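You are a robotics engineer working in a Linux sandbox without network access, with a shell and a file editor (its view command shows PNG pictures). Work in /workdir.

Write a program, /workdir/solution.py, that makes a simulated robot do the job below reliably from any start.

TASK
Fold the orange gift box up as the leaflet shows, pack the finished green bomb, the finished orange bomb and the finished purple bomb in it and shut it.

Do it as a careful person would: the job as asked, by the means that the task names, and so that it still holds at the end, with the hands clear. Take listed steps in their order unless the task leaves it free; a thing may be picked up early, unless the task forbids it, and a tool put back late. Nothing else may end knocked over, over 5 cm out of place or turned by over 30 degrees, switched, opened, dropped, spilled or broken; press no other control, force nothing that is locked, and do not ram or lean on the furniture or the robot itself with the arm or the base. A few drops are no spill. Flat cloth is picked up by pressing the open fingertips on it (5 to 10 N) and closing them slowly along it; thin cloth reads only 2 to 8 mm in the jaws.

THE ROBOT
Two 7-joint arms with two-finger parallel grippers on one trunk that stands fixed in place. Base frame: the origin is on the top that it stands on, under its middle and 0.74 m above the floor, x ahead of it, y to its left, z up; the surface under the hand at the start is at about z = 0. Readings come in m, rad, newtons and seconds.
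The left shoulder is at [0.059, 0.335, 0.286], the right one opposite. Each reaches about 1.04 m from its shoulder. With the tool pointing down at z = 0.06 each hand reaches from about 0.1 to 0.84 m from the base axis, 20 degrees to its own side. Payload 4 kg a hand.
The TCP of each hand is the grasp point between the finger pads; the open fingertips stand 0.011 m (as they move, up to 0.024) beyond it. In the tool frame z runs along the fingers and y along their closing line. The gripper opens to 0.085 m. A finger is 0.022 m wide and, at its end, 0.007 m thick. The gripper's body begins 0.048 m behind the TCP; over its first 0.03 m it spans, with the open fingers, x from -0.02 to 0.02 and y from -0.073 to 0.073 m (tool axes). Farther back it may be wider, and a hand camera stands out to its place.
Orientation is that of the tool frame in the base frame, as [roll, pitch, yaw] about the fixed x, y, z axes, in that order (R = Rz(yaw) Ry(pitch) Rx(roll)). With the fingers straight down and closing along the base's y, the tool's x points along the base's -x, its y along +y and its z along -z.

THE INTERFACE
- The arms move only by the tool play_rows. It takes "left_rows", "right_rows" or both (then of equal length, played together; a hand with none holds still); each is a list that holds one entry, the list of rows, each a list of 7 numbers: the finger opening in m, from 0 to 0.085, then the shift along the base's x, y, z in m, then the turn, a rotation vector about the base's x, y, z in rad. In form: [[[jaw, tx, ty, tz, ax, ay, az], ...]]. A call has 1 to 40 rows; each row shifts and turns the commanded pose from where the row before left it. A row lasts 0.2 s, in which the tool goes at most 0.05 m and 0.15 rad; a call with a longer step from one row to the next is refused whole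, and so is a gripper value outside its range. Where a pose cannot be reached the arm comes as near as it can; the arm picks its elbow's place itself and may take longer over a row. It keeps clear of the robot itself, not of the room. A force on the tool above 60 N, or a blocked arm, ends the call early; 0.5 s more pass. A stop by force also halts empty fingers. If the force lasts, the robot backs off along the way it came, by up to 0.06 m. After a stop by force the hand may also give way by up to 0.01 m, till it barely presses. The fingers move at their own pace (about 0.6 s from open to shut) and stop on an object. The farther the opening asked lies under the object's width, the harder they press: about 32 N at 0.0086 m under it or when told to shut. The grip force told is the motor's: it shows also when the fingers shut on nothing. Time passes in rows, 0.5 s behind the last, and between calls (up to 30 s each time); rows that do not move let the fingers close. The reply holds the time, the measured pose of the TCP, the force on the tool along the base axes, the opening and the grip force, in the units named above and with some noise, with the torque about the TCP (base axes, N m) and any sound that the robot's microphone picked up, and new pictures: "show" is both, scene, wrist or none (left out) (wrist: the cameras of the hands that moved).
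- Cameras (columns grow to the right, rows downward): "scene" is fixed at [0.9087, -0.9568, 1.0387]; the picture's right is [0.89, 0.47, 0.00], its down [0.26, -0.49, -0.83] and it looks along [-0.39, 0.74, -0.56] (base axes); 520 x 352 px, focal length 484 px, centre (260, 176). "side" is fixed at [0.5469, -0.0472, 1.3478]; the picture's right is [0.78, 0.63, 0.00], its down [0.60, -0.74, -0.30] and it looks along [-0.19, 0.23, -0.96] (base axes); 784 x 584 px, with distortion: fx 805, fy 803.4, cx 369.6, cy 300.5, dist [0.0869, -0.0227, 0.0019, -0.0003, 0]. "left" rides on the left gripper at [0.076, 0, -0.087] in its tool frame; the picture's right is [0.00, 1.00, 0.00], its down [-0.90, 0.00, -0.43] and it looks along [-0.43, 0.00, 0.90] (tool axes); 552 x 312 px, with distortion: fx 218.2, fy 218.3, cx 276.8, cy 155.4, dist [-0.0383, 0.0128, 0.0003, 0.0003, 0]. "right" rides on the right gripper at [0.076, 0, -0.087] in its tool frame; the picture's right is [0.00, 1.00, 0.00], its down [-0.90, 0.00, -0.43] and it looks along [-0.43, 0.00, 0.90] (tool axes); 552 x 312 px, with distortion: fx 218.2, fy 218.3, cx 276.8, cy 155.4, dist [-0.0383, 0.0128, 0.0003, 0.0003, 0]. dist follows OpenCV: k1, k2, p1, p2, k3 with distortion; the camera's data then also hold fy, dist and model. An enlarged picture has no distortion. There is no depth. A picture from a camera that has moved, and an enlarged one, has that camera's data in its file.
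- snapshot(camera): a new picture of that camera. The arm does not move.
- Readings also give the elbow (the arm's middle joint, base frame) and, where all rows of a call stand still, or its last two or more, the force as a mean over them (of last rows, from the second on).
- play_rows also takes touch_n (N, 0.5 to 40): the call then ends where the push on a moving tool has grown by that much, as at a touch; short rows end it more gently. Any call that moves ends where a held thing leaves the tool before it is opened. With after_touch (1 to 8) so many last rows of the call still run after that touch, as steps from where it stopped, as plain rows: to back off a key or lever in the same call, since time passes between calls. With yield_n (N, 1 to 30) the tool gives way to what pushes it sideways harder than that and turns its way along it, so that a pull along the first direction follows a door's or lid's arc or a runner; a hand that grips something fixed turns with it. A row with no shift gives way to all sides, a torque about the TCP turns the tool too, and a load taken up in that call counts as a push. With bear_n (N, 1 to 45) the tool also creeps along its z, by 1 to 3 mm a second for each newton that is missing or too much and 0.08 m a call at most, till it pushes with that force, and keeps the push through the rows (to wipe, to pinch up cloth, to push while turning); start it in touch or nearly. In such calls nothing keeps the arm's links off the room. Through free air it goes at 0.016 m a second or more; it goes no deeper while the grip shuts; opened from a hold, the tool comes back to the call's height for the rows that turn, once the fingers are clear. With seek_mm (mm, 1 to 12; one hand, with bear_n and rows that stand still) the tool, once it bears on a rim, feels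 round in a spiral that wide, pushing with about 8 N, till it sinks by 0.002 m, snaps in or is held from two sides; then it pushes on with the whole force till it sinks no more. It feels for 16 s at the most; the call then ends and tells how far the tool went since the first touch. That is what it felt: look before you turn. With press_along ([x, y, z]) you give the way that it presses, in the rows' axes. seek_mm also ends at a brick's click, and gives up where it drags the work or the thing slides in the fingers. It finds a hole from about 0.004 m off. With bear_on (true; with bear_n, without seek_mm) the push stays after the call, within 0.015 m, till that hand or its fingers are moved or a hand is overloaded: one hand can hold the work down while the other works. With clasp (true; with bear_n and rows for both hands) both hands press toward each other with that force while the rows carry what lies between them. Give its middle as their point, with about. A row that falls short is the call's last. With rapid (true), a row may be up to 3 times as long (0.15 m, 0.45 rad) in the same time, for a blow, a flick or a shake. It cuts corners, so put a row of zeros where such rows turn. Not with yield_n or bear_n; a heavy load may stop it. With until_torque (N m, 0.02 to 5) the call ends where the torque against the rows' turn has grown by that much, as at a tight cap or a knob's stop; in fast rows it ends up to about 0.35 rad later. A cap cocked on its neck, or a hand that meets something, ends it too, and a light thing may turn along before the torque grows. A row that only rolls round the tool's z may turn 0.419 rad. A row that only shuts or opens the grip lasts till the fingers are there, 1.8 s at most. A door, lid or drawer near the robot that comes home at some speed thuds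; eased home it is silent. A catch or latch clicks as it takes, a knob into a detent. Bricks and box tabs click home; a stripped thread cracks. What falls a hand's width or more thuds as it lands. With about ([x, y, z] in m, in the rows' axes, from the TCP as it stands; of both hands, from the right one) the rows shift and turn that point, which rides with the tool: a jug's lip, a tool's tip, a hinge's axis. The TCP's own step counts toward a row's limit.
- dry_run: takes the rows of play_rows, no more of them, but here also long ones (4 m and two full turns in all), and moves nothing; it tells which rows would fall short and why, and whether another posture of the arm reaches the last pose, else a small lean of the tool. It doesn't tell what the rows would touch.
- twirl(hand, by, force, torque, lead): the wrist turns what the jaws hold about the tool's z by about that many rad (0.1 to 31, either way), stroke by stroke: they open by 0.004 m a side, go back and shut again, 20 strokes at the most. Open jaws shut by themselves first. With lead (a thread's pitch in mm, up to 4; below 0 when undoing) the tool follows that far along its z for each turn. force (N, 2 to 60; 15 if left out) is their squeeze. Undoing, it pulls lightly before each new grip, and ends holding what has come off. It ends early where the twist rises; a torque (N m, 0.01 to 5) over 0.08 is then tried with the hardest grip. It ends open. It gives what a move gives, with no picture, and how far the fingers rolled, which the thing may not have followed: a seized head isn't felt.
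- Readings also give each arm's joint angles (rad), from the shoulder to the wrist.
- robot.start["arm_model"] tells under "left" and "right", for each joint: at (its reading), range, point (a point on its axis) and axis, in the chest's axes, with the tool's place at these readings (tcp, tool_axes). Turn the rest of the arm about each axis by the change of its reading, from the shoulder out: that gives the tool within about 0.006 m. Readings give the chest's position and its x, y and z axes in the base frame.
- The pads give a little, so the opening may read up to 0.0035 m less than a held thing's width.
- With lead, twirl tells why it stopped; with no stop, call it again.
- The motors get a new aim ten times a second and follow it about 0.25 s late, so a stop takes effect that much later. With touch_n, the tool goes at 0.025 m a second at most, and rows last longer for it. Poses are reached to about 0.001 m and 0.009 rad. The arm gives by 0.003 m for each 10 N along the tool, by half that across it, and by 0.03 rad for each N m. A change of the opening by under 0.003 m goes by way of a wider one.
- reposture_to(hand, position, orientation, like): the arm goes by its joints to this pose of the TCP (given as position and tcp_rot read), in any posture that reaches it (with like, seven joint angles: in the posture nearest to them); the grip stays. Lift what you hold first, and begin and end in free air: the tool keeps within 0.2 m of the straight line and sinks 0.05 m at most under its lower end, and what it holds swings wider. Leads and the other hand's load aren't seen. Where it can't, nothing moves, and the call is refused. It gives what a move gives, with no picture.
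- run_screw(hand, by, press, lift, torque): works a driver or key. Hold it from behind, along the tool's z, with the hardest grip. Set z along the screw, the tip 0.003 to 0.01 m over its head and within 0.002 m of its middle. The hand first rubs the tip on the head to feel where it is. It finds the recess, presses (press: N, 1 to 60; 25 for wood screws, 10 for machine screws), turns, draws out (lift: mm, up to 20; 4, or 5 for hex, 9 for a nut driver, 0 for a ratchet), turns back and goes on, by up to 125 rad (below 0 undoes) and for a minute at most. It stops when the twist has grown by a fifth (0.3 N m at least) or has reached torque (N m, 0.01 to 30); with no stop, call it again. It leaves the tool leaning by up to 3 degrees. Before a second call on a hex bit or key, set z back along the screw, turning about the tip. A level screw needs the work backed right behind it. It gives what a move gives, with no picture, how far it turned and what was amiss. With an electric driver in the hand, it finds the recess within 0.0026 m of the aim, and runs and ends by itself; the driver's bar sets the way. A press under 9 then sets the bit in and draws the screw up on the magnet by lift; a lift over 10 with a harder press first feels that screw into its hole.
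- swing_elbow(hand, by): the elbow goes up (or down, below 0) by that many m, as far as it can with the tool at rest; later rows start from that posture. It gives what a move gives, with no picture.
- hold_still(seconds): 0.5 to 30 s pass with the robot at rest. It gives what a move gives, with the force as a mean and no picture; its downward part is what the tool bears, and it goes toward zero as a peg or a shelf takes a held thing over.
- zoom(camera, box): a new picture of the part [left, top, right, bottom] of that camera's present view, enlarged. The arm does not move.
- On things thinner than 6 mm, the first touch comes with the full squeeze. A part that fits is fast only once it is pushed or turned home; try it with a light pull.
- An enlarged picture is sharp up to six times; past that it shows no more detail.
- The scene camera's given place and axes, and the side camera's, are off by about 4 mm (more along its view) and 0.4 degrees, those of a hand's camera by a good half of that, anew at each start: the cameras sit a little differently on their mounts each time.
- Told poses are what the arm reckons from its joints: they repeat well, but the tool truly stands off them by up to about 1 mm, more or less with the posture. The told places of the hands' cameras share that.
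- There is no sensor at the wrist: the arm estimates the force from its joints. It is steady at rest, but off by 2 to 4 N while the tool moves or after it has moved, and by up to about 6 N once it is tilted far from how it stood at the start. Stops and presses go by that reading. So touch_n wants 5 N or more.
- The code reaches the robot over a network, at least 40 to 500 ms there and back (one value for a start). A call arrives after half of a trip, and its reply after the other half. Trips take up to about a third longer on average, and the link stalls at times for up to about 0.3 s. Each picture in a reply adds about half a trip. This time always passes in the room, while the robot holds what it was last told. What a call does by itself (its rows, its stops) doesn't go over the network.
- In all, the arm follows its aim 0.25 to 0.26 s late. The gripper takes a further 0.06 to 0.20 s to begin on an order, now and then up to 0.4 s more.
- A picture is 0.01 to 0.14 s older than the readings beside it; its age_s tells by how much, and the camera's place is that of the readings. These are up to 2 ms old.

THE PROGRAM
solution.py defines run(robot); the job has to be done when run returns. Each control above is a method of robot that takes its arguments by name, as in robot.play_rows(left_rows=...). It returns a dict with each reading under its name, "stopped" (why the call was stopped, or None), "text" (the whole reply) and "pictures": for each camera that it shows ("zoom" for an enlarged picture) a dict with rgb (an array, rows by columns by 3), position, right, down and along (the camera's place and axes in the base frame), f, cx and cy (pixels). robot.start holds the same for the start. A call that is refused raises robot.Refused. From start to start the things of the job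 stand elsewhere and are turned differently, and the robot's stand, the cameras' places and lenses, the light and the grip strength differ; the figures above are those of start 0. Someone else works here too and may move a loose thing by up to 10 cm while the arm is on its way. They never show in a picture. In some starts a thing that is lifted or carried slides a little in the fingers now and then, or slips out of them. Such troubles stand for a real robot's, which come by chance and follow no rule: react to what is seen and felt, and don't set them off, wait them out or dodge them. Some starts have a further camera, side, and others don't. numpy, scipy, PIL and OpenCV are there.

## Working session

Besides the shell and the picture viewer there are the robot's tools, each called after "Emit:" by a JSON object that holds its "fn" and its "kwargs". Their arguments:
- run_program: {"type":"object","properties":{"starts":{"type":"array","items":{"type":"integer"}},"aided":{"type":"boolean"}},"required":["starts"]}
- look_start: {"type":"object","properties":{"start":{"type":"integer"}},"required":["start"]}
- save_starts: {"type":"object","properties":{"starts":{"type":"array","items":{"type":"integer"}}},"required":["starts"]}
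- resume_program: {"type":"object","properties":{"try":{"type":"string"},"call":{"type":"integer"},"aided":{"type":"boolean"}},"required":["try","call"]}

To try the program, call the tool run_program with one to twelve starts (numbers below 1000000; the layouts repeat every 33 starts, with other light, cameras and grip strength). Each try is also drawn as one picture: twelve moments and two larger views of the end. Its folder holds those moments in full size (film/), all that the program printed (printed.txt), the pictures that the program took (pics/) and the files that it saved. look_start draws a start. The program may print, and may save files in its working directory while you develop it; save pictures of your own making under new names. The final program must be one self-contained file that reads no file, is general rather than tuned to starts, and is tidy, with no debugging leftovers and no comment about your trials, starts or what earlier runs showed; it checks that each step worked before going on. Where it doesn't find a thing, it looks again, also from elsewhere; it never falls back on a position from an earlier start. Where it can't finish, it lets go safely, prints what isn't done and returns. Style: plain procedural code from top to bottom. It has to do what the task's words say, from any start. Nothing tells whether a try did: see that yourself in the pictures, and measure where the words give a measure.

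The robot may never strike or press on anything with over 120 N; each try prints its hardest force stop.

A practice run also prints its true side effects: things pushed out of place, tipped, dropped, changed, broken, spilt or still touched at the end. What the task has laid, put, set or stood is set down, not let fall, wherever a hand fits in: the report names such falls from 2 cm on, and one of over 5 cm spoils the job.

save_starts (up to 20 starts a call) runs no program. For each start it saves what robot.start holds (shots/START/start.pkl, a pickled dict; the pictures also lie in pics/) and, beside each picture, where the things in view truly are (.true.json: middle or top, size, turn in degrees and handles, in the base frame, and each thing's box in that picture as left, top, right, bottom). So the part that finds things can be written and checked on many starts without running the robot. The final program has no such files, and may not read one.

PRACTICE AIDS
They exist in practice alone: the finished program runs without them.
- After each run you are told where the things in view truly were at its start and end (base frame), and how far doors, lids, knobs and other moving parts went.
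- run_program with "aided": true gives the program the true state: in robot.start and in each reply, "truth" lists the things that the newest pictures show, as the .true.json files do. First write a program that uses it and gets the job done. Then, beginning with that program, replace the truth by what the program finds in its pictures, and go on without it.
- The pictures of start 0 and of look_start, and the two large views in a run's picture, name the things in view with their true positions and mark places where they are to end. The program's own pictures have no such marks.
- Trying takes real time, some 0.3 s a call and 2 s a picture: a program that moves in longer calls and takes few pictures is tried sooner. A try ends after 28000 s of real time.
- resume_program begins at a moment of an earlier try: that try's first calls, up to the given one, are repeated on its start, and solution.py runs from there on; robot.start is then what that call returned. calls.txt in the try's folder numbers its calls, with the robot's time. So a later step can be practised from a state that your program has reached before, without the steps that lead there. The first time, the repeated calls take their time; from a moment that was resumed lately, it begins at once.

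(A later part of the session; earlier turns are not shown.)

```bash
cd /workdir; cat src/d_fold.py
```

```text
# ---------------------------------------------------------------- folding
# In these steps `side` is the side of the box that the working hand comes from; the other hand holds the box.

def lift_edge(hand, edge, length, squeeze):
    """Crease a flat flap by pressing a fingertip against its end and raising it, first a little and then far.

    edge(r, z) is the pose with the finger's side r from the crease and z over the table."""
    move(hand, [edge(length + 8, 100), edge(length + 8, 30), edge(length + 8, 10)])
    level = np.clip(tip(hand)[2], -2.5, 2) if touch(hand, edge(length + 8, -6)) else -3
    dbg('touched', hand)
    r, path = length - squeeze, []
    for top, rest in ((14, 4), (46, 16)):
        arc = [edge(r * cos(a), level + r * sin(a)) for a in range(2, top + 1, 2)]
        path += [(edge(length + 6, level - 1.5), 2), (edge(r, level - 1.5), 5), (edge(r, level + 1), 2)] + arc + [(arc[-1], 8)]
        path += arc[-2:rest // 2 - 2:-1] + [(edge(length + 8, level + r * sin(rest)), 6), edge(length + 8, level + 3)]
    move(hand, path)
    dbg('lifted', hand)


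def front_edge(side, camera, r, z):
    """The finger against the front wall's end, with the hand's camera to the front (1) or to the back (-1)."""
    return at(side, 40, -51 - r, z, -90 * camera, fwd=1.5, x=-11 * camera)


def hold_back_wall(side):
    hand, pose = arm(-side), at(-side, -30, 100, 0, yaw=0, lean=30)
    hold_down(hand, pose, [shifted(pose, dz=100)])


def crease_front_wall(side, camera, squeeze):
    edge = partial(front_edge, side, camera)
    lift_edge(arm(side), edge, 68, squeeze)
    move(arm(side), [edge(76, 100), ready(side)])


def crease_back_wall(side, camera):
    """Curl the floor up by the front wall while the back wall is held down."""
    def curl(floor):
        wall, overlap = 18 + 1.25 * floor, np.interp(floor, [0, 20], [16, 22])
        return edge(102 * cos(floor) - 102 + 66 * cos(wall), max(102 * sin(floor) + 68 * sin(wall) - overlap, 4))

    edge = partial(front_edge, side, camera)
    path = [curl(a) for a in range(0, 58, 3)]
    move(arm(side), [edge(80, 100), edge(80, 20), edge(76, 4)] + path + [(path[-1], 5)] + path[:6:-2] + [edge(75, 100), ready(side)])


def hold_side_flap(side):
    hand, pose = arm(-side), at(-side, 175, 0, 0, yaw=0, lean=25, gap=72)
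    hold_down(hand, pose, [shifted(pose, dz=130)], 42)


def behind_wall(side, X, Y, Z, back=0):
    return at(side, X, Y, Z, 180, 10, -back, y=-7)


def stand_back_wall(side, wing):
    """Swing the back wall and the lid up by the root of the lid's wing on the side `wing`."""
    def push(a):
        if a <= 80:
            return behind_wall(wing, 110, 51 + 164 * cos(a), 160 * sin(a) - 24)
        return behind_wall(wing, 110, 52 + 136 * cos(a), 2 + 136 * sin(a))

    move(arm(side), [behind_wall(wing, 115, 222, 190), behind_wall(wing, 110, 226, 130), behind_wall(wing, 110, 226, 16)]
         + [push(a) for a in range(14, 123, 4)] + [push(a) for a in range(114, 49, -8)] + [behind_wall(wing, 112, 222, 110)])
    dbg('stood', arm(side))


def fold_back_wall(side, wing, top):
    """Fold the back wall far over, so that it springs back to upright."""
    def push(a):
        return behind_wall(wing, 50, 52 + 52 * cos(a), 2 + 52 * sin(a), np.interp(a, [110, 150], [20, 10]))

    hand = arm(side)
    under = [behind_wall(wing, 60, 215, 30), behind_wall(wing, 50, 150, 35, 5), behind_wall(wing, 50, 100, 45, 15)]
    move(hand, [behind_wall(wing, 112, 222, 110), behind_wall(wing, 112, 222, 30), under[0]]
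         + [(pose, 5) for pose in under[1:] + [push(90)]] + [push(a) for a in [*range(95, 131, 5), *np.linspace(132, top, 10)]])
    wait(22)
    dbg('held', hand)
    move(hand, [push(a) for a in np.arange(top - 3, 89, -6)] + under[:0:-1] + [behind_wall(wing, 60, 170, 130), behind_wall(wing, 60, 170, 260)])
    travel({hand: ready(side)})


def fold_front_wall(side, camera, top):
    """Fold the front wall far over. Where the wall faces the trunk, the hand works on its far half, with the camera to the back."""
    def pose(Y, Z, fwd=0):
        return at(side, 30 if camera > 0 else -55, Y, Z, -90 * camera, fwd=fwd, x=-11 * camera)

    def push(a):
        along, height = (52 * cos(a), 2 + 52 * sin(a)) if a > 90 else (65 * cos(a), max(68 * sin(a) - 16, 4))
        return pose(-52 - along, height, np.interp(a, [40, 90, 150], [0, 0, 12] if camera > 0 else [0, 12, 27]))

    hand = arm(side)
    move(hand, [pose(-132, 130), pose(-132, 40), pose(-132, 4)] + [push(a) for a in [*range(12, 139, 6), *np.linspace(140, top, 7)]])
    wait(22)
    dbg('held', hand)
    move(hand, [push(a) for a in np.arange(top, 60, -12)] + [pose(-100 if camera > 0 else -120, 130), ready(side)])


def hold_floor(side, X=20, gap=66, lean=0):
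    """Reach into the box from the front with the other hand and press its floor down, X off the middle."""
    pose = at(-side, X, 3, 0, lean=lean, fwd=16, gap=gap)
    hold_down(arm(-side), pose, [at(-side, X + 20, -80, 170, fwd=16, gap=gap), backed(pose, 100)], 42)


def fold_ear(side, end, top):
    """Sweep the ear of the back (end 1) or front (end -1) wall into the box and press it over.

    The fingertip pushes near the ear's foot, so that the wall is not tipped, and the hand lies low to pass the lid's wing."""
    def pose(X, Y, a=0):
        fwd = np.interp(a, [20, 110], [-5, 22] if end > 0 else [5, 0])
        yaw = np.interp(a, [100, 150], [-90, -110]) if end > 0 else -90
        return at(side, X, end * Y, np.interp(a, [60, 110], [13, 15]), yaw, np.interp(a, [60, 110], [55, 50]), fwd)

    def push(a):
        along, off = np.interp(a, [0, 30, 80, 150], [36, 36, 32, 36]), 11 * abs(cos(a)) + 4.5 * abs(sin(a)) + 1.25
        return pose(104 + along * cos(a) + off * sin(a), 51 - along * sin(a) + off * cos(a), a)

    hand = arm(side)
    move(hand, [pose(178, 20), pose(175, 104), pose(137, 104), (pose(137, 75), 2)] + [push(a) for a in np.linspace(0, top, 15)])
    wait(6)
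    dbg('ear', hand)
    move(hand, [push(a) for a in np.linspace(top - 15, 80, 5)] + [pose(178, 20, 60)])


def fold_ears(side, tops):
    """Fold the ears of one side; tops maps an ear's end to the angle that it is pressed over to."""
    hand, beside = arm(side), at(side, 190, -10, 110, lean=50, fwd=10)
    move(hand, [beside])
    for end, top in tops.items():
        fold_ear(side, end, top)
    move(hand, [beside, ready(side)])


def square_front_wall(side):
    """Push the front wall in until its ears stand on the floor."""
    def pose(X, Y, Z):
        return at(side, X, Y, Z, lean=50, fwd=12)

    move(arm(side), [pose(170, -70, 110), pose(135, -95, 50), pose(92, -85, 50), (pose(92, -61, 50), 6), (pose(92, -61, 50), 5),
                     (pose(92, -85, 50), 5), pose(170, -85, 110), ready(side)])


def square_back_wall(side, to):
    """Set the back wall to this angle by pinching the lid's wing."""
    def pose(Z, gap):
        return at(side, 132 + 0.27 * (Z - 124), 51 + Z * cos(to), Z, yaw=0, lean=15, fwd=to - 90, gap=gap)

    move(arm(side), [at(side, 190, 10, 220, yaw=0, lean=15, gap=85), pose(200, 85), pose(124, 85), (pose(124, 0), 12), (pose(124, 0), 6),
                     (pose(124, 30), 8), pose(200, 40), at(side, 190, 10, 220, yaw=0, lean=15), ready(side)])


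def crease_side(side, squeeze):
    def edge(r, z):
        return at(side, 107 + r, -22, z, 180, lean=-1.5, x=11)

    lift_edge(arm(side), edge, 141.5, squeeze)
    move(arm(side), [edge(155, 130), ready(side)])


def roll_side(side, sprung):
    """Stand a creased side flap up (or catch one that has sprung out again) and roll its inner wall over the ears."""
    def rolling(roll, out=0, up=0):
        """The inner finger bears on the inner wall; from 90 degrees on the outer one backs the outer wall."""
        d = np.interp(roll, [0, 90, 150, 180], [42, 44, 44, 35])
        X = 107 - 5.9 * sin(roll / 2) - d * sin(roll) + 1.25 * cos(roll)
        Z = 69.75 + 5.9 * cos(roll / 2) + d * cos(roll) + 1.25 * sin(roll)
        lean = np.interp(roll, [0, 30, 80, 145, 165], [0, 0, 28, 8, 0])
        corner = np.interp(roll + lean, [0, 45, 70, 90, 110], [13, 11, 7, 4, 0])
        gap = np.interp(roll, [0, 40, 80], [0, 70, 76]) if roll <= 80 else (108.5 + np.interp(roll, [80, 120], [10, 0]) - X) / cos(lean)
        return at(side, X + out, -10, Z + up, lean=lean, gap=gap, y=gap / 2 + corner)

    hand, S.clicked = arm(side), False
    if sprung:
        move(hand, [rolling(90, 70, 90), rolling(90, 70, 3), (rolling(90, 0, 5), 10)])
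    else:
        move(hand, [at(side, 270, -10, 130), at(side, 270, -10, 10)]
             + [at(side, 107 + 137 * cos(a), -10, max(137 * sin(a) - 22, 6), y=13) for a in range(8, 89, 4)])
        dbg('edge', hand)
        move(hand, [rolling(a) for a in range(10, 81, 10)])
    for rolls in (range(90, 121, 10), range(130, 151, 5), range(155, 166, 5)):
        move(hand, [rolling(a) for a in rolls])
    dbg('rolled', hand)


def straddle_side(side):
    move(arm(side), [at(side, 104, -10, 130, gap=40), at(side, 100, -10, 33, gap=40)])


def seat_tab(side):
    """Pinch a rolled side wall, ever lower, and draw it down until its tab clicks into the slot; then press its top."""
    hand = arm(side)
    for Z in (33, 23, 14):
        move(hand, [(at(side, 104, -10, Z, gap=14), 3), (at(side, 104, -10, Z), 8)])
        move(hand, [(at(side, 104, -10, Z - 9), 5)])
        dbg('down', hand)
        if S.clicked and S.rehearsal is None:
            break
    move(hand, [(at(side, 104, -10, Z - 9, gap=20), 3), at(side, 104, -10, 86, gap=20), (at(side, 102, -10, 82), 3), (at(side, 102, -10, 66), 8)])
    dbg('pressed', hand)
    move(hand, [(at(side, 102, -10, 86), 2), at(side, 104, -10, 110), at(side, 150, -50, 160), ready(side)])


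def fold_wing(side, top):
    """Sweep a wing of the lid forward and press it over, so that it stays turned inward."""
    def pose(X, Y):
        return at(side, X, Y, 112, lean=52, fwd=10)

    def push(a):
        along, off = 47, 11 * abs(cos(a)) + 4.5 * abs(sin(a)) + 1.25
        return pose(96.3 + along * cos(a) + off * sin(a), 51 - along * sin(a) + off * cos(a))

    hand = arm(side)
    move(hand, [pose(200, 0), pose(195, 95), pose(150, 95)] + [push(a) for a in np.linspace(-20, top, 16)])
    wait(5)
    move(hand, [push(a) for a in np.arange(top - 13, 70, -13)] + [pose(200, -10), ready(side)])


def crease_tuck(side, back=58, forward=35):
    """Pinch the tuck and bend it forward while the lid goes back."""
    def grip(share, gap=0., s=14):
        lid, a = -back * share, forward * share
        axes = turn(z=S.box[2]) @ turn(x=a) @ turn(y=side * 15) @ pointing_down(0 if side > 0 else 180)
        return world_pose(to_world([side * 42, 51 - 98.9 * sin(lid) - s * sin(a), 69.45 + 98.9 * cos(lid) + s * cos(a)]), axes, gap)

    hand, aside = arm(side), at(side, 200, -10, 270, yaw=0, lean=15)
    move(hand, [aside, grip(0, 50, 85), grip(0, 50), (grip(0), 5)])
    move(hand, [grip(share) for share in np.linspace(0.05, 1, 20)])
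    wait(12)
    dbg('bent', hand)
    move(hand, [grip(share) for share in np.linspace(0.95, 0.5, 8)] + [(grip(0.5, 50), 4), grip(0.5, 50, 85), aside, ready(side)])
```

```bash
cd /workdir; cat src/d_place.py
```

```text
# ---------------------------------------------------------------- where to work
# A `room` is a function that tells, for many poses of the box, how far some steps stay from all limits (-inf once it is under `least`).

# Balls that cover a hand: x, y and the distance behind the fingertips in the tool frame, and the radius.
HAND_BALLS = np.array([[0, 0, 8, 13], [0, 0, 45, 28], [0, 42, 78, 24], [0, -42, 78, 24], [0, 0, 130, 45], [80, 0, 122, 24],
                       [55, 25, 172, 30], [55, -25, 172, 30], [0, 0, 230, 45], [0, 0, 333, 50]], float)


def hand_balls(tcp, axes):
    return tcp[..., None, :] + (HAND_BALLS[:, :3] * [1, 1, -1] + [0, 0, 24]) @ axes.T


def rehearse(steps):
    """The poses, in the box's frame, that each side's hand takes in these steps, those taken together, and the spots that are pressed on."""
    kept = S.box, S.aim, S.holder
    S.box, S.aim, S.rehearsal = (0, 0, 90), dict(S.aim), []
    for step, *arguments in steps:
        step(*arguments)
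    poses, pairs = {side: [] for side in SIDES}, []
    for key in S.rehearsal:
        for side in SIDES:
            if key.get(arm(side)):
                place, axes = to_box(key[arm(side)][0]), turn(z=-90) @ key[arm(side)][1]
                for before, was in poses[side][-1:]:
                    swing = Rotation.from_matrix(axes @ was.T).as_rotvec(degrees=True)
                    if 50 < np.linalg.norm(place - before) and np.linalg.norm(swing) < 60:
                        poses[side].append(((place + before) / 2, turn(*swing / 2) @ was))
                poses[side].append((place, axes))
        if all(poses.values()):
            pairs.append([poses[side][-1] for side in SIDES])
    pressed = [to_box(key['pressed']) for key in S.rehearsal if 'pressed' in key]
    (S.box, S.aim, S.holder), S.rehearsal = kept, None
    return poses, pairs, pressed


def thinned(rows, size):
    """One of the rows for each cell of that size."""
    return rows[np.unique(np.round(rows / size), axis=0, return_index=True)[1]]


def dot(a, b):
    return (a * b).sum(-1, keepdims=True)


def elbow_for(hand, wrist):
    """Where the elbow is when it is up."""
    length = np.linalg.norm(wrist - SHOULDER[hand], axis=-1, keepdims=True)
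    out = (wrist - SHOULDER[hand]) / length
    up = [0, 0, 1] - out * out[..., 2:]
    run = np.clip((UPPER_ARM ** 2 - FOREARM ** 2 + length ** 2) / (2 * length), -UPPER_ARM, UPPER_ARM)
    return SHOULDER[hand] + run * out + up * np.sqrt((UPPER_ARM ** 2 - run ** 2) / (dot(up, up) + 1e-9))


def reach_margin(hand, tcp, fingers, camera):
    """How far, in mm or quarter degrees, an arm with its elbow up is from the trunk and from the limits of its elbow and wrist."""
    wrist = tcp - WRIST_BACK * fingers
    shoulder, out = SHOULDER[hand][:2], (wrist - SHOULDER[hand])[..., :2]
    from_trunk = np.linalg.norm(shoulder + out * np.clip(-dot(shoulder, out) / (dot(out, out) + 1), 0, 1), axis=-1, keepdims=True)
    length, forearm = np.linalg.norm(wrist - SHOULDER[hand], axis=-1, keepdims=True), (wrist - elbow_for(hand, wrist)) / FOREARM
    bend = np.degrees(np.arccos(np.clip(dot(forearm, fingers), -1, 1)))
    roll = np.degrees(np.arccos(np.clip(dot(forearm, camera) / (sin(bend) + 1e-6), -1, 1)))
    ahead = np.maximum(wrist[..., :1] + 20, out[..., 1:] * np.sign(shoulder[1]))
    return np.min([from_trunk - 70, ahead, length - 250, 720 - length, 4 * (112 - bend), 4 * (bend - 8), 4 * (168 - roll)], 0)[..., 0]


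def clearance(x, y, z, radius, obstacles):
    """How far balls stay from the obstacles; heights are known better and count more."""
    return np.min([np.maximum(on_map(distance, x, y) - radius, 3 * (z - height - radius)) for distance, height in obstacles], 0).min(-1)


def hand_room(hand, tcp, axes, obstacles):
    """How much room a hand and its arm have at these places of the TCP."""
    return np.minimum(clearance(*np.moveaxis(hand_balls(tcp, axes), -1, 0), HAND_BALLS[:, 3], obstacles),
                      reach_margin(hand, tcp, axes[:, 2], axes[:, 0]))


def card_points(shapes):
    """Points along the card's edges, for each of these sets of crease angles."""
    return thinned(np.concatenate([along_outline(outline, 25)[0] for angles in shapes for outline in folded(angles).values()]), 20)


def card_room(boxes, card):
    """How far the card stays from other things; lying flat it passes under the robot."""
    room = clearance(*placed_at(card, boxes), card[:, 2], 5, S.things)
    raised = card[card[:, 2] > 10]
    return np.minimum(room, clearance(*placed_at(raised, boxes), raised[:, 2], -5, ROBOT_PARTS)) if len(raised) else room


def table_room(boxes, pressed=()):
    support = np.array([[90, 25, 0], [-90, 25, 0], [90, -25, 0], [-90, -25, 0], *pressed])
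    return on_map(S.table, *placed_at(support, boxes)).min(-1) - 5


def ball_room(boxes, balls):
    return clearance(*placed_at(balls, boxes), balls[:, 2], balls[:, 3], S.things + ROBOT_PARTS)


def as_row(pose):
    """A pose as nine numbers of like weight: its TCP, the way of its fingers and the way to its camera."""
    return [*pose[0], *(300 * pose[1][:, 2]), *(100 * pose[1][:, 0])]


def from_rows(rows, boxes):
    """The TCPs, fingers and cameras of such rows in the base frame, for many poses of the box."""
    return [np.stack(np.broadcast_arrays(*placed_at(part, boxes * [shift, shift, 1]), part[:, 2]), -1)
            for part, shift in ((rows[:, :3], 1), (rows[:, 3:6] / 300, 0), (rows[:, 6:9] / 100, 0))]


def arm_room(boxes, rows, side, hand):
    """The reach of the given hand, or else of the hand on that side of the box."""
    room = np.zeros(len(boxes))
    for name in HANDS:
        mine = np.full(len(boxes), name == hand) if hand else (side * sin(boxes[:, 2]) > 0) == (name == 'left')
        room[mine] = reach_margin(name, *from_rows(rows, boxes[mine])).min(-1)
    return room


def arms_apart(boxes, pairs):
    """How far each arm stays from the other arm and its hand, and the box from a turn at which the hands would change sides."""
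    ends, chains = [np.stack(from_rows(rows, boxes)) for rows in (pairs[:, :9], pairs[:, 9:])], []
    for hand, (mine, others) in zip(HANDS, (ends, ends[::-1])):
        tcp, fingers, _ = np.where(sin(boxes[:, 2, None, None]) > 0, mine, others)
        wrist = tcp - WRIST_BACK * fingers
        elbow = elbow_for(hand, wrist)
        chains.append([(SHOULDER[hand] + elbow) / 2, elbow, (elbow + wrist) / 2, wrist, (2 * wrist + tcp) / 3])
    gaps = [np.linalg.norm(a - b, axis=-1).min(-1) for i, a in enumerate(chains[0]) for j, b in enumerate(chains[1]) if min(i, j) < 3]
    return np.minimum(np.min(gaps, 0) - 130, 200 * abs(sin(boxes[:, 2])) - 10)


def room_within(limits):
    def room(boxes, least=-np.inf):
        margin = np.min([np.full(len(boxes), 99.)] + [apart(boxes, place) - 15 for place in S.too_tight], 0)
        for limit, *arguments in limits:
            for part in np.array_split(np.flatnonzero(margin >= least), len(boxes) // 3000 + 1):
                margin[part] = np.minimum(margin[part], limit(boxes[part], *arguments))
        return np.where(margin < least, -np.inf, margin)
    return room


def room_for(steps, shapes, hand=None):
    """The room of these steps, in which the card takes these shapes; with `hand`, that hand does them alone."""
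    poses, pairs, pressed = rehearse(steps)
    limits = [(table_room, pressed), (card_room, card_points(shapes))]
    for side in filter(poses.get, SIDES):
        balls = np.concatenate([np.c_[hand_balls(*pose), HAND_BALLS[:, 3]] for pose in poses[side]])
        limits += [(arm_room, thinned(np.array([as_row(pose) for pose in poses[side]]), 40), side, hand), (ball_room, thinned(balls, 20))]
    if pairs:
        limits += [(arms_apart, thinned(np.array([as_row(a) + as_row(b) for a, b in pairs]), 70))]
    return room_within(limits)


def any_of(rooms):
    return lambda boxes, least=-np.inf: np.max([room(boxes, least) for room in rooms], 0)


def all_of(rooms):
    return lambda boxes, least=-np.inf: room_within([(room, least) for room in rooms])(boxes, least)


def roomiest(rooms):
    """The key of the first room that is ample where the box now is, else of the largest."""
    return max(rooms, key=lambda key: min(rooms[key](S.box[None])[0], 25))


def lattice(*ranges):
    return np.stack(np.meshgrid(*ranges, indexing='ij'), -1).reshape(-1, len(ranges)).astype(float)


def offset(a, b):
    """The step from the pose b of the box to a."""
    step = np.array(a, float) - b
    step[..., 2] = wrap(step[..., 2])
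    return step


def apart(a, b):
    """How far two poses of the box lie apart, as its outer parts feel it."""
    return np.linalg.norm(offset(a, b) * [1, 1, 2.6], axis=-1)


def best_place(room, effort=lambda boxes: 0):
    """The best pose of the box and the room that it leaves: the best few of a coarse grid are each improved on ever finer ones."""
    def ranked(boxes, least):
        margin = room(boxes, least)
        order = np.argsort(0.07 * abs(wrap(boxes[:, 2] - 90)) + 0.015 * apart(boxes, S.box) + effort(boxes) - np.minimum(margin, 24))
        return boxes[order], margin[order]

    places = lattice(range(115, 520, 15), range(-360, 361, 20), range(-175, 180, 10))
    for least in (-12, -40, -150):
        boxes, margin = ranked(places, least)
        if margin[0] > -np.inf:
            break
    seeds, boxes = [], boxes[margin > -np.inf]
    while len(boxes) and len(seeds) < 16:
        seeds.append(boxes[0])
        boxes = boxes[apart(boxes, boxes[0]) > 25 + 8 * len(seeds)]
    around = lattice(range(-10, 11, 5), range(-12, 13, 6), range(-6, 7, 3))
    boxes, margin = ranked((np.array(seeds)[:, None] + around).reshape(-1, 3), least)
    boxes, margin = ranked(boxes[0] + around / 2, least)
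    return boxes[0], margin[0]


# ---------------------------------------------------------------- moving the box

def park(hand):
    """Take a hand out of the other's way."""
    travel({hand: world_pose([330, 1.55 * SHOULDER[hand][1], 300], pointing_down(0))})


def make_pushes():
    """Pushes on the flat blank's edges: the panel, the spot, the way into the card, and the blank's move after each stretch."""
    middle, radius, stretches = np.array([0., 48., 0.]), 168., np.array([0, 8, 16, 28, 44, 62, 82, 105, 130])
    pushes = []
    for side in SIDES:
        for panel, X, Y, inward in (
                ('front', 30, -119, 90), ('front', 80, -119, 90), (('ear', side, -1), 151.5, -84, 180), (('ear', side, 1), 151.5, 84, 180),
                (('inner', side), 188, -49, 90), (('inner', side), 228, -47, 90), (('inner', side), 188, 49, -90),
                (('inner', side), 228, 47, -90), (('inner', side), 248.5, -28, 180), (('inner', side), 248.5, 28, 180),
                (('wing', side), 158, 179, 180), (('wing', side), 135, 201, -110), ('tuck', 94, 245, 180), ('tuck', 45, 282, -90)):
            spot, normal = np.array([side * X, Y, 0.]), np.array([side * cos(inward), sin(inward), 0.])
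            for slant in (-12, 0, 12):
                way = turn(z=slant) @ normal
                spin = np.cross(spot - middle, way)[2] / radius ** 2
                moves = [[*(middle + t * np.sinc(spin * t / 2 / np.pi) * turn(z=np.degrees(spin * t / 2)) @ way
                            - turn(z=np.degrees(spin * t)) @ middle)[:2], np.degrees(spin * t)]
                         for t in stretches / np.hypot(1, spin * radius)]
                pushes.append((panel, spot, normal, moves))
    return pushes


def composed(boxes, moves):
    """Poses of the box after moves given in its own frame."""
    c, s = cos(boxes[..., 2]), sin(boxes[..., 2])
    return boxes + np.stack(np.broadcast_arrays(c * moves[..., 0] - s * moves[..., 1], s * moves[..., 0] + c * moves[..., 1], moves[..., 2]), -1)


def tabulated(function):
    """A quick stand-in for a function of the box's pose."""
    table = np.stack([function(lattice(range(40, 581, 15), range(-450, 451, 15), [yaw])).reshape(37, 61) for yaw in range(-180, 181, 6)], -1)
    return lambda boxes: ndimage.map_coordinates(table, np.moveaxis((offset(boxes, 0) - [40, -450, -180]) / [15, 15, 6], -1, 0), order=1, cval=-99)


def cell_of(boxes, centre):
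    """The poses' cells in a grid that is finest around the centre."""
    steps = offset(boxes, centre) * [1, 1, 2.6]
    return np.int32(np.clip(np.rint(np.sign(steps) * np.sqrt(abs(steps) / 1.5)), -20, 20) + 20) @ [41 * 41, 41, 1]


def push_search():
    """A function that searches all series of pushes. It yields, push by push, the poses newly reached (one for each cell around a centre),
    the nearest first, and the first push of the series to that one: the hand, its axes, the spot, the way in and the blank's poses."""
    shape, card = folded(S.angles), card_points([S.angles])
    spots, normals, moves = map(np.array, zip(*[push[1:] for push in make_pushes() if shape[push[0]][:, 2].max() < 4]))
    clear = tabulated(lambda boxes: np.minimum(card_room(boxes, card), table_room(boxes) + 8))
    ground, ways = np.stack([MAP_X, MAP_Y, 0 * MAP_X], -1), [(hand, pointing_down(yaw)) for yaw in (0, 90, -90) for hand in HANDS]
    finger_rooms = np.stack([np.min([hand_room(hand, ground + [0, 0, 24], axes, S.things + ROBOT_PARTS), S.table - 6,
                                     reach_margin(hand, ground + [0, 0, 160], axes[:, 2], axes[:, 0])], 0) for hand, axes in ways], -1)
    finger_rooms = np.minimum(finger_rooms, 30 + 10 * np.array([axes[0, 0] for _, axes in ways]))

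    def search(centre):
        beam, firsts, seen, least = S.box[None], None, [], min(clear(S.box[None])[0] - 2, 8)
        while len(beam):
            boxes = composed(beam[:, None, None], moves)
            tips = composed(boxes, (spots - 14 * normals)[:, None])
            rooms = np.minimum.accumulate(on_map(finger_rooms, tips[..., 0], tips[..., 1]), 2)
            free = np.logical_and.accumulate(clear(boxes) > least, -1) & (rooms.max(-1) > 8)
            free[..., 0] = False
            found = np.argwhere(free)[np.argsort(apart(boxes[free], centre))]
            cells, index = np.unique(cell_of(boxes[tuple(found.T)], centre), return_index=True)
            found = found[np.sort(index[~np.isin(cells, seen)])]
            firsts = [firsts[i] if firsts else (*ways[rooms[i, j, k].argmax()], spots[j], normals[j], boxes[i, j, :k + 1]) for i, j, k in found]
            beam, seen = boxes[tuple(found.T)], np.union1d(seen, cells)
            if firsts:
                yield beam, firsts[0]
    return search


def plan_push(search, goal):
    """The first of a few pushes that bring the blank nearest to the goal."""
    best = apart(S.box, goal), None
    for count, (boxes, first) in enumerate(search(goal), 1):
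        best = min(best, (apart(boxes[0], goal) + 5 * count, first), key=lambda plan: plan[0])
        if best[0] < 5 * count + 8:
            break
    return best[1]


def push_blank(hand, axes, spot, normal, boxes):
    def finger(box, off=0., z=-1.):
        way = turn(z=box[2]) @ normal
        return world_pose(to_world(spot, box) - way * (off + abs(way @ axes) @ [11, 7, 0]) + [0, 0, z], axes)

    hover = max(card_points([S.angles])[:, 2].max() + 30, 130)
    park(other(hand))
    travel({hand: finger(boxes[0], 6, hover)})
    move(hand, [finger(boxes[0], 6, 25), (finger(boxes[0], 6), 4)] + [finger(box) for box in boxes] + [finger(boxes[-1], 4)], step=7)
    move(hand, [finger(boxes[-1], 4, hover)])
    S.box = boxes[-1]
    dbg('pushed to %s' % S.box, hand)


def push_into(room, slack):
    """Push the blank, with a look after each push, to the best place that pushes can reach."""
    search, pushes = push_search(), np.full(41 ** 3, 100)
    for count, (boxes, _) in enumerate(search(S.box), 1):
        pushes[cell_of(boxes, S.box)] = count
    goal, margin = best_place(room, lambda boxes: 0.7 * pushes[cell_of(boxes, S.box)])
    dbg('room %.0f, %.0f at %s' % (room(S.box[None])[0], margin, goal))
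    for count in range(40):
        push = room(S.box[None])[0] < min(margin, 20) - slack - count / 4 and plan_push(search, goal)
        if not push:
            break
        push_blank(*push)
        look_from_above()


def on_front_wall(side, yaw, Z=45, gap=0, box=None):
    box = S.box if box is None else box
    return world_pose(to_world([side * 30, -51, Z], box), pointing_down(box[2] + yaw), gap)


def reach_front_wall(side, yaw):
    move(arm(side), [on_front_wall(side, yaw, 200), on_front_wall(side, yaw)])


def plan_carry(goal):
    """The grip and the box's poses for the first stretch of a way to the goal, straight or by one stop, on which all has room."""
    def stretches(starts, ends):
        ways = starts[..., None, :] + np.linspace(0, 1, 13)[:, None] * offset(ends, starts)[..., None, :]
        margins = np.array([room(ways[:, 1:].reshape(-1, 3), -30).reshape(len(ways), -1).min(1) for room in rooms])
        return ways, margins.argmax(0), margins.max(0)

    grips = [(hand, side, yaw) for hand in HANDS for side in SIDES for yaw in (0, 180)]
    rooms = [room_for([(reach_front_wall, side, yaw)], [S.angles], hand) for hand, side, yaw in grips]
    stops = goal[None]
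    if stretches(S.box, stops)[2][0] < 5:
        stops = np.r_[stops, lattice(range(130, 520, 25), range(-360, 361, 30), range(-180, 180, 15))]
        stops = stops[(any_of(rooms)(stops, 5) > 0) | (apart(stops, goal) == 0)]
    ways, best, margins = stretches(S.box, stops)
    choice = np.argmax(np.min([margins, stretches(stops, goal)[2]], 0).clip(-99, 10) - 0.01 * (apart(stops, S.box) + apart(stops, goal)))
    return *grips[best[choice]], ways[choice]


def carry(hand, side, yaw, way):
    """Slide the box along a way, holding it by its front wall."""
    park(other(hand))
    travel({hand: on_front_wall(side, yaw, 200, 30)})
    move(hand, [on_front_wall(side, yaw, 45, 30), (on_front_wall(side, yaw), 6)])
    move(hand, [on_front_wall(side, yaw, 47, 0, box) for box in way[::2]] + [on_front_wall(side, yaw, 45, 0, way[-1])], step=12)
    S.box = way[-1]
    move(hand, [(on_front_wall(side, yaw, 45, 30), 4), on_front_wall(side, yaw, 200, 30)])
    dbg('carried to %s' % S.box, hand)


def carry_into(room, slack):
    goal, margin = best_place(room)
    dbg('room %.0f, %.0f at %s' % (room(S.box[None])[0], margin, goal))
    for _ in range(4):
        if room(S.box[None])[0] < min(margin, 20) - slack and apart(S.box, goal) > 5:
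            carry(*plan_carry(goal))
            look_from_above()


def make_room(room, slack=5):
    """Push or carry the box until the coming steps have room, bring the hands to its sides and look at it."""
    if room(S.box[None])[0] < 10:
        (carry_into if angle('front') > 70 else push_into)(room, slack)
    travel({arm(side): ready(side) for side in SIDES})
    look()
```

```bash
cd /workdir; cat src/e_pack.py src/f_shut.py src/g_main.py
```

```text
# ---------------------------------------------------------------- packing

def around_bomb(centre, axes, gap):
    """The pose with the pads' ends just past a bomb's middle."""
    return world_pose(centre + 3.5 * axes[:, 2], axes, gap)


def way_in(X, fwd, gap):
    """The poses that bring a bomb down over the front wall and onto the box's floor."""
    axes = at(1, 0, 0, 0, fwd=fwd)[1]
    return [around_bomb(to_world([X, Y, Z]), axes, gap) for Y, Z in ((-45, 280), (-45, 205), (-8, 138), (-3, 62), (-3, 27))]


def reach_in(fwd):
    move(arm(1), way_in(0, fwd, 50))


def room_at_bomb(hand, centre, axes, obstacles=()):
    tall = [thing for thing in S.things if thing[1] > 100] + ROBOT_PARTS
    return min(hand_room(hand, *around_bomb(centre + [0, 0, z], axes, 50)[:2], [*tall, *obstacles]) for z in (0, 120, 245))


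def packing_room():
    """The room to reach into the box with hands that get at the bombs, the box being well clear of these."""
    def clear_of_bombs(boxes):
        return clearance(*placed_at(card, boxes), 0, 0, around)

    card, outside = card_points([S.angles]), [centre for centre in S.bombs.values() if not in_box(centre)]
    around, able = [(disc(*centre[:2], 75), 1) for centre in outside], set()
    for centre in outside:
        margins = {hand: max(room_at_bomb(hand, centre, pointing_down(yaw)) for yaw in range(0, 360, 30)) for hand in HANDS}
        able.add(tuple(hand for hand in HANDS if margins[hand] >= min(20, max(margins.values()))))
    return all_of([any_of([room_for([(reach_in, fwd)], [S.angles], hand) for hand in hands for fwd in (0, 20)]) for hands in able]
                  + [room_within([(clear_of_bombs,)])])


def choose_grip(colour, X):
    """The hand, its lean and its axes at the bomb that suit both the picking and the putting."""
    def worth(choice):
        hand, fwd, axes = choice
        putting = way_in(X, fwd, 50)
        room = min([40, room_at_bomb(hand, centre, axes, box)] + [hand_room(hand, *pose[:2], S.things + ROBOT_PARTS) for pose in putting]
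                   + [np.linalg.norm(centre + y * axes[:, 1] - place) - 25 for y in (-43, 43) for place in neighbours])
        swing = abs(split(hand, around_bomb(centre, axes, 50))[1] - split(hand, putting[0])[1])
        return room - 0.5 * fwd - 0.03 * swing - 0.01 * abs(centre[1] - SHOULDER[hand][1])

    centre, neighbours = S.bombs[colour], [place for name, place in S.bombs.items() if name != colour]
    along, across, _ = np.moveaxis(to_box(np.stack([MAP_X, MAP_Y, 0 * MAP_X], -1)), -1, 0)
    box = [(distance_from((abs(along) < 110) & (across > front) & (across < back)), height) for front, back, height in ((-55, 55, 72), (0, 105, 230))]
    box *= not in_box(centre)
    return max(((hand, fwd, turn(z=yaw) @ at(1, 0, 0, 0, fwd=fwd)[1]) for hand in HANDS for fwd in (0, 10, 20) for yaw in range(-180, 180, 10)), key=worth)


def holds_bomb(hand):
    return 46 < measured(hand)[2] < 56 and S.last[hand + '_grip_force'] > 1.5


def in_box(centre):
    X, Y, _ = to_box(centre)
    return abs(X) < 100 and abs(Y) < 48


def find_again(colour):
    """Look for a bomb from above. One that was let go over the box and is not seen anywhere else lies in it."""
    last = S.bombs[colour]
    for x, y in [(last[0] + 60, last[1])] + [(440, 0), (300, 280), (300, -280)] * (not in_box(last)):
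        centre, fit = seek_bomb(views_from_above(x, y), colour, last)
        dbg_bomb(colour, centre, fit)
        if fit > 0.35:
            S.bombs[colour] = centre
            break
    else:
        if not in_box(last):
            raise Failed(f'the {colour} bomb is not to be seen')
    note_things()


def pick_up(colour, hand, axes):
    """Home in on a bomb, close on it gently and lift it. Returns the pose in which it was gripped."""
    first = S.bombs[colour]
    travel({hand: around_bomb(first + [0, 0, 245], axes, 72)})
    for height in (170, 60):
        for _ in range(3):
            aimed = S.bombs[colour]
            move(hand, [around_bomb(aimed + [0, 0, height], axes, 72)])
            centre, fit = seek_bomb([take_view(hand)], colour, aimed)
            dbg_bomb(colour, centre, fit)
            if fit < 0.35 or np.linalg.norm(centre - first) > 25:
                raise Failed(f'the {colour} bomb is no longer where it was')
            S.bombs[colour] = centre
            if np.linalg.norm(centre - aimed) < 10:
                break
    move(hand, [around_bomb(centre + [0, 0, 45], axes, 72), (around_bomb(centre, axes, 72), 5), (around_bomb(centre, axes, 56), 3)])
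    for gap in (52, 48, 45):
        move(hand, [(shifted(S.aim[hand], gap=gap), 4)])
        dbg('closed %s' % S.last[hand + '_grip_force'], hand)
        if S.last[hand + '_grip_force'] > 3:
            break
    gripped = S.aim[hand]
    if not holds_bomb(hand) or move(hand, [(shifted(gripped, dz=15), 3), shifted(gripped, dz=115)], carrying=True):
        raise Failed(f'the {colour} bomb was not picked up')
    return gripped


def put_in(colour, hand, fwd, X, gripped):
    """Carry the held bomb over the box, look at the box once more and set the bomb down in it; if that cannot be done, put it back."""
    def carry_to(poses, step):
        lost = move(hand, poses, step=step, carrying=True) or not holds_bomb(hand)
        S.bombs[colour] = measured(hand)[0]
        if lost:
            raise Failed(f'the {colour} bomb slipped')

    gap = gripped[2]
    try:
        carry_to([high(gripped)] + way_in(X, fwd, gap)[:2], 35)
        look([hand])
        path = way_in(X, fwd, gap)
        carry_to([path[2], path[3], (path[4], 6)], 25)
    except Failed:
        if holds_bomb(hand):
            carry_to([high(S.aim[hand]), high(gripped), shifted(gripped, dz=15), (gripped, 3)], 25)
        raise
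    dbg('down', hand)
    move(hand, [(shifted(path[4], gap=gap + 6), 3), shifted(path[2], gap=gap + 6)])


def pack(colour, side):
    """Set a bomb down near the box's middle, slide it to that side (0: leave it there) and see that it is inside."""
    def finger(X, Z):
        return at(side, X, 0, Z, fwd=fwd, y=-7)

    hand, fwd, axes = choose_grip(colour, 15 * side)
    dbg('grip %s %s %s %.0f' % (colour, hand, fwd, angle_of(*axes[:2, 0])))
    park(other(hand))
    if in_box(S.bombs[colour]):
        travel({hand: way_in(0, fwd, 0)[1]})
    else:
        put_in(colour, hand, fwd, 15 * side, pick_up(colour, hand, axes))
    if side:
        move(hand, [finger(-25, 135), finger(-25, 17), (finger(31, 17), 10), finger(20, 17), finger(0, 135)])
    move(hand, [way_in(0, fwd, 0)[1]])
    find_again(colour)
    if in_box(S.bombs[colour]):
        del S.bombs[colour]


# ---------------------------------------------------------------- shutting
# The hand of `side` works on the lid, while a fingertip of the other hand backs the box.

def backstop(side, X, Y):
    return at(-side, X, Y, 44, lean=62, fwd=-11, x=11)


def way_behind(side):
    return [shifted(backstop(side, 135, 68), dz=110), backstop(side, 130, 68), backstop(side, 66, 68)]


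def on_tuck(lid, tuck, s):
    """Y and Z of the spot on the tuck's outer face that lies s from its crease."""
    a = lid + tuck
    return np.array([53 - 98.9 * sin(lid) - s * sin(a) + 1.25 * cos(a), 69.45 + 98.9 * cos(lid) + s * cos(a) + 1.25 * sin(a)])


def bend_lid(side, lid0, tuck0):
    """Bring the lid forward and the tuck in with one fingertip, on the tuck's end and then on its face, and hold them so."""
    def finger(a):
        tuck = np.interp(a, [lid0 + tuck0, max(lid0 + tuck0 + 10, 60), 90, 140], [tuck0, 75, 93, 121])
        fwd = np.interp(a, [40, 110, 160], [-28, 0, 8])
        s, x = (63, 10) if a - fwd < 90 else (42, -11)
        return at(side, -50, *on_tuck(a - tuck, tuck, s), lean=5, fwd=fwd, x=x)

    hand, stopper, first, way = arm(side), arm(-side), lid0 + tuck0, way_behind(side)
    play([{hand: at(side, 200, -40, 260), stopper: way[0]}, {hand: at(side, -50, -10, 270, lean=5), stopper: way[1]}])
    move(hand, [shifted(finger(first - 12), dz=40)] + [(finger(first - a), 2) for a in (12, 8, 4, 0)]
         + [finger(a) for a in np.arange(first + 3, 101, 3)])
    dbg('upright', hand)
    play([{stopper: way[2]}, {stopper: backstop(side, 66, 53), 'rows': 5}] + [{hand: finger(a)} for a in range(102, 167, 3)] + [{'rows': 30}])
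    dbg('bent', hand)
    move(hand, [(at(side, -50, -85, 110, lean=5), 10), at(side, -45, -90, 180, lean=5), at(side, 100, -80, 220, lean=8)])
    play([{stopper: pose} for pose in way[::-1]] + [{hand: ready(side), stopper: ready(-side)}])


def shut_lid(side, yaw, lid0, tuck0):
    """With the open hand astride the lid's edge, the front finger guides the tuck inside the front wall and the rear one presses the lid home."""
    def astride(front, rear):
        span = np.subtract(rear, front)
        return at(side, -35, *(front + span / 2), yaw, lean=3, fwd=angle_of(*span), gap=np.hypot(*span))

    def guiding(lid, tuck, s, gap=84):
        fwd = np.interp(lid + tuck, [90, 170, 187], [-10, 12, 20])
        return astride(on_tuck(lid, tuck, s), on_tuck(lid, tuck, s) + gap * np.array([cos(fwd), sin(fwd)]))

    def on_lid(lid):
        return np.array([51 - 43 * sin(lid) + 1.25 * cos(lid), 69.45 + 43 * cos(lid) + 1.25 * sin(lid)])

    hand, stopper, way, entry = arm(side), arm(-side), way_behind(side), min(max(lid0, 48), 62)
    start = guiding(min(lid0, 62) - 4, tuck0 - 10, 45)
    play([{hand: at(side, 100, -40, 240, yaw, gap=84), stopper: way[0]}, {hand: shifted(start, dz=220 - start[0][2]), stopper: way[1]},
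          {stopper: way[2]}, {stopper: backstop(side, 66, 53), 'rows': 5}, {hand: start}])
    move(hand, [guiding(min(lid0, 62) * (1 - t * t) + entry * t * t, tuck0 + (121 - tuck0) * t, 45 - 9 * t) for t in np.linspace(0, 1, 22)])
    dbg('entry', hand)
    move(hand, [guiding(lid, 121, 36, 84 - 30 * t) for t, lid in zip(np.linspace(0, 1, 10), np.linspace(entry, 65, 10))])
    dbg('inside', hand)
    move(hand, [(astride([-62, 77], on_lid(68)), 8)])
    dbg('handed over', hand)
    move(hand, [(astride([-68, 72], on_lid(84)), 6), (astride([-68, 64], on_lid(96)), 6)])
    dbg('home', hand)
    move(hand, [(astride([-51, 63], on_lid(96)), 6), (astride([-51, 63], on_lid(96)), 40)])
    dbg('held', hand)
    move(hand, [(astride([-64, 64], on_lid(96)), 4), (astride([-64, 85], [8, 85]), 8), astride([-64, 160], [8, 160])])
    play([{stopper: pose} for pose in way[::-1]] + [{hand: ready(side), stopper: ready(-side)}])


# ---------------------------------------------------------------- the job

def held(hold, steps, hoped):
    """Hold the box down, see where exactly it lies, do the steps, let go and see whether the creases have come to the hoped angles."""
    before = S.box
    hold[0](*hold[1:])
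    S.hoped = {'floor': 0} if angle('floor') > 4 else {}
    look([other(S.holder[0])])
    if apart(before, S.box) > 11:
        raise Failed('the box is no longer where it was')
    S.hoped = hoped
    for step, *arguments in steps:
        step(*arguments)
    let_go()
    look()


def withdraw():
    """Draw the hands back and up: first the working one, opened a little, then the one that holds the box down."""
    holder, S.holder = S.holder and S.holder[0], None
    for hand in sorted(HANDS, key=lambda hand: hand == holder):
        for away in (lambda pose: pose, lambda pose: backed(pose, 70 * (pose[0][2] < 200)), high, high):
            sync(hand)
            try:
                move(hand, [(away(shifted(S.aim[hand], gap=min(measured(hand)[2] + 4 * (hand != holder), 85))), 3)], step=15, roughly=True)
            except Failed as why:
                dbg_log('withdraw', hand, why)
                continue
    go_home()


def until(done, what, attempt, tries=4):
    """Repeat an attempt, which is told its number, until its result is seen. Places where an arm fell short are shunned meanwhile."""
    for number in range(tries):
        if done():
            break
        try:
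            attempt(number)
        except Failed as why:
            print(f'Trouble in {what}: {why}')
            dbg('FAILED %s: %s' % (what, why))
            S.too_tight += [S.box] * ('reach' in str(why))
            withdraw()
            look_from_above()
        dbg('== ' + what)
    S.too_tight = []
    if not done():
        raise Failed(what)


def ears(sides, ends, to):
    return {('ear', side, end): to for side in sides for end in ends}


def on_both_sides(rooms, work):
    """Do some work on one side of the box and on the other, first where there is more room."""
    first = roomiest(rooms)
    work(first)
    work(-first)


def raise_walls():
    """Crease the front and the back wall and stand them up, each from the side that has more room."""
    creasing = {(side, camera): room_for([(hold_back_wall, side), (crease_front_wall, side, camera, 6), (crease_back_wall, side, camera)],
                                         [{}, {'floor': 25, 'back': 25, 'front': 30}]) for camera in (1, -1) for side in SIDES}
    back = {(side, wing): room_for([(hold_side_flap, side), (stand_back_wall, side, wing), (fold_back_wall, side, wing, 159)],
                                   [{'back': 25}, {'back': 60}, {'back': 155, 'lid': -10}]) for side, wing in ((1, 1), (-1, -1), (1, -1), (-1, 1))}
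    front = {(side, camera): room_for([(hold_side_flap, side), (fold_front_wall, side, camera, 158)], [{'back': 90}])
             for camera in (1, -1) for side in SIDES}

    def side_for(stages, slack=14):
        make_room(all_of([any_of(rooms.values()) for rooms in stages]), slack)
        return roomiest(stages[0])

    def front_crease(number):
        side, camera = side_for([creasing, back], 5)
        dbg('front crease %d %d' % (side, camera))
        held((hold_back_wall, side), [(crease_front_wall, side, camera, 6 + 1.5 * number)], {'front': 19})

    def back_crease(number):
        side, camera = side_for([creasing, back])
        held((hold_back_wall, side), [(crease_back_wall, side, camera)], {'front': 22, 'back': 23, 'floor': 23})

    def back_wall(number):
        side, wing = side_for([back])
        steps = [(stand_back_wall, side, wing)] * int(angle('back') < 50) + [(fold_back_wall, side, wing, 158 + 2 * number)]
        dbg('back wall %d %d' % (side, wing))
        held((hold_side_flap, side), steps, {'back': 92, 'lid': 0, **ears(SIDES, [1], -22)})

    def front_wall(number):
        S.angles['floor'] = 0
        side, camera = side_for([front], 8)
        dbg('front wall %d %d' % (side, camera))
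        held((hold_side_flap, side), [(fold_front_wall, side, camera, 157 + 2 * number)], {'front': 89, **ears(SIDES, [-1], -13)})

    until(lambda: angle('front') > 9, 'creasing the front wall', front_crease, 6)
    until(lambda: angle('back') > 11, 'creasing the back wall', back_crease)
    until(lambda: angle('back') > 86.5, 'standing the back wall up', back_wall)
    until(lambda: angle('front') > 82, 'standing the front wall up', front_wall)


def turn_ears_in():
    def room(side):
        return room_for([(hold_floor, side), (fold_ears, side, {1: 165, -1: 165})], [S.angles])

    def work(side):
        def open_ends():
            return [end for end in (1, -1) if angle(('ear', side, end)) < 78]

        def attempt(number):
            make_room(room(side))
            held((hold_floor, side), [(fold_ears, side, {end: 165 + 3 * number for end in open_ends()})],
                 {'front': 84, 'back': 83, **ears([side], (1, -1), 93)})

        until(lambda: not open_ends(), 'turning the ears in', attempt)

    on_both_sides({side: room(side) for side in SIDES}, work)


def side_wall_room(side):
    return room_for([(hold_floor, side, 36, 16, 4), (crease_side, side, 7), (square_front_wall, side), (square_back_wall, side, 88),
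                     (roll_side, side, False), (seat_tab, side)], [S.angles, {**S.angles, ('outer', side): 50}])


def make_side_wall(side):
    """Crease a side flap, set the front and back wall upright for it, and roll it over the ears until it is locked."""
    hold, room, outer, top, inner = (hold_floor, side, 36, 16, 4), side_wall_room(side), ('outer', side), ('top', side), ('inner', side)
    wall, seatings = {outer: 90, top: 84, inner: 95}, []

    def crease(number):
        make_room(room)
        held(hold, [(crease_side, side, 7 + 1.5 * number)], {outer: 12, top: 3, inner: 3})

    def walls_square():
        return angle('front') > 85.5 and abs(angle('back') - 88.7) < 2.6

    def square(number):
        make_room(room, 14)
        aim = 88.5 + number * (2 if angle('back') < 88.7 else -4)
        held(hold, [(square_front_wall, side)] * int(angle('front') < 87) + [(square_back_wall, side, aim)], {'front': 89, 'back': 89})

    def standing():
        return angle(outer) > 80 and angle(top) + angle(inner) > 150

    def roll(number):
        for count in range(3):
            if not standing() and (not walls_square() or number + count == 0 and angle(('outer', -side)) < 80):
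                square(count)
        make_room(room, 14)
        seatings.append(standing())
        held(hold, [(straddle_side, side) if standing() else (roll_side, side, angle(top) + angle(inner) > 60), (seat_tab, side)], wall)

    until(lambda: folded(S.angles)[inner][:, 2].max() > 22, 'creasing a side flap', crease, 5)
    until(lambda: standing() and (S.clicked or sum(seatings) > 1), 'rolling a side wall', roll, 5)
    S.angles.update(wall)


def turn_wings_in():
    def room(side):
        return room_for([(hold_floor, side, 22, 50), (fold_wing, side, 171)], [S.angles])

    def work(side):
        def attempt(number):
            make_room(room(side))
            held((hold_floor, side, 22, 50), [(fold_wing, side, 171 + 2 * number)], {('wing', side): 100})

        until(lambda: angle(('wing', side)) > 80, 'turning a wing in', attempt)

    on_both_sides({side: room(side) for side in SIDES}, work)


def bend_tuck():
    def attempt(number):
        rooms = {side: room_for([(hold_floor, side, 22, 50), (crease_tuck, side)], [S.angles, {**S.angles, 'lid': -58}]) for side in SIDES}
        make_room(any_of(rooms.values()))
        side = roomiest(rooms)
        held((hold_floor, side, 22, 50), [(crease_tuck, side)], {'back': 87, 'lid': -24, 'tuck': 45})

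    until(lambda: angle('tuck') > 28, 'creasing the tuck', attempt, 3)


def shutting_rooms():
    return {(side, yaw): room_for([(bend_lid, side, -28, 45), (shut_lid, side, yaw, 25, 68)], [S.angles]) for yaw in (0, 180) for side in SIDES}


def pack_bombs():
    """Pack the bombs, if possible at a place where the box can also be shut."""
    for colour, place in (('green', 1), ('orange', -1), ('purple', 0)):
        def attempt(number):
            if number:
                find_again(colour)
            if not in_box(S.bombs[colour]):
                room = packing_room()
                both = all_of([room, any_of(shutting_rooms().values())])
                make_room(both if len(S.bombs) == 3 and best_place(both)[1] > 12 else room)
            pack(colour, place)

        until(lambda: colour not in S.bombs, f'packing the {colour} bomb', attempt, 7)


def shut_box():
    def lid():
        return angle('lid') + angle('back') - 90

    def side_for(slack):
        make_room(any_of(rooms.values()), slack)
        return roomiest(rooms)

    def bend(number):
        side, _ = side_for(8)
        S.hoped = {'back': 90, 'lid': 28, 'tuck': 68}
        bend_lid(side, lid(), angle('tuck'))
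        look()

    def shut(number):
        until(lambda: lid() > 8 and angle('tuck') > 55, 'bending the lid forward', bend, 3)
        side, yaw = side_for(14)
        S.hoped = {'lid': 90, 'tuck': 88}
        dbg('shut %d %d' % (side, yaw))
        shut_lid(side, yaw, lid(), angle('tuck'))
        look()

    rooms = shutting_rooms()
    until(lambda: lid() > 83, 'shutting the lid', shut)


def run(robot):
    begin(robot)
    try:
        go_home()
        survey()
        raise_walls()
        turn_ears_in()
        on_both_sides({side: side_wall_room(side) for side in SIDES}, make_side_wall)
        turn_wings_in()
        bend_tuck()
        pack_bombs()
        shut_box()
        print('The box is folded, packed and shut.')
    except Failed as why:
        print('Not done:', why, 'and all that follows it.')
        withdraw()
    dbg_end()
```

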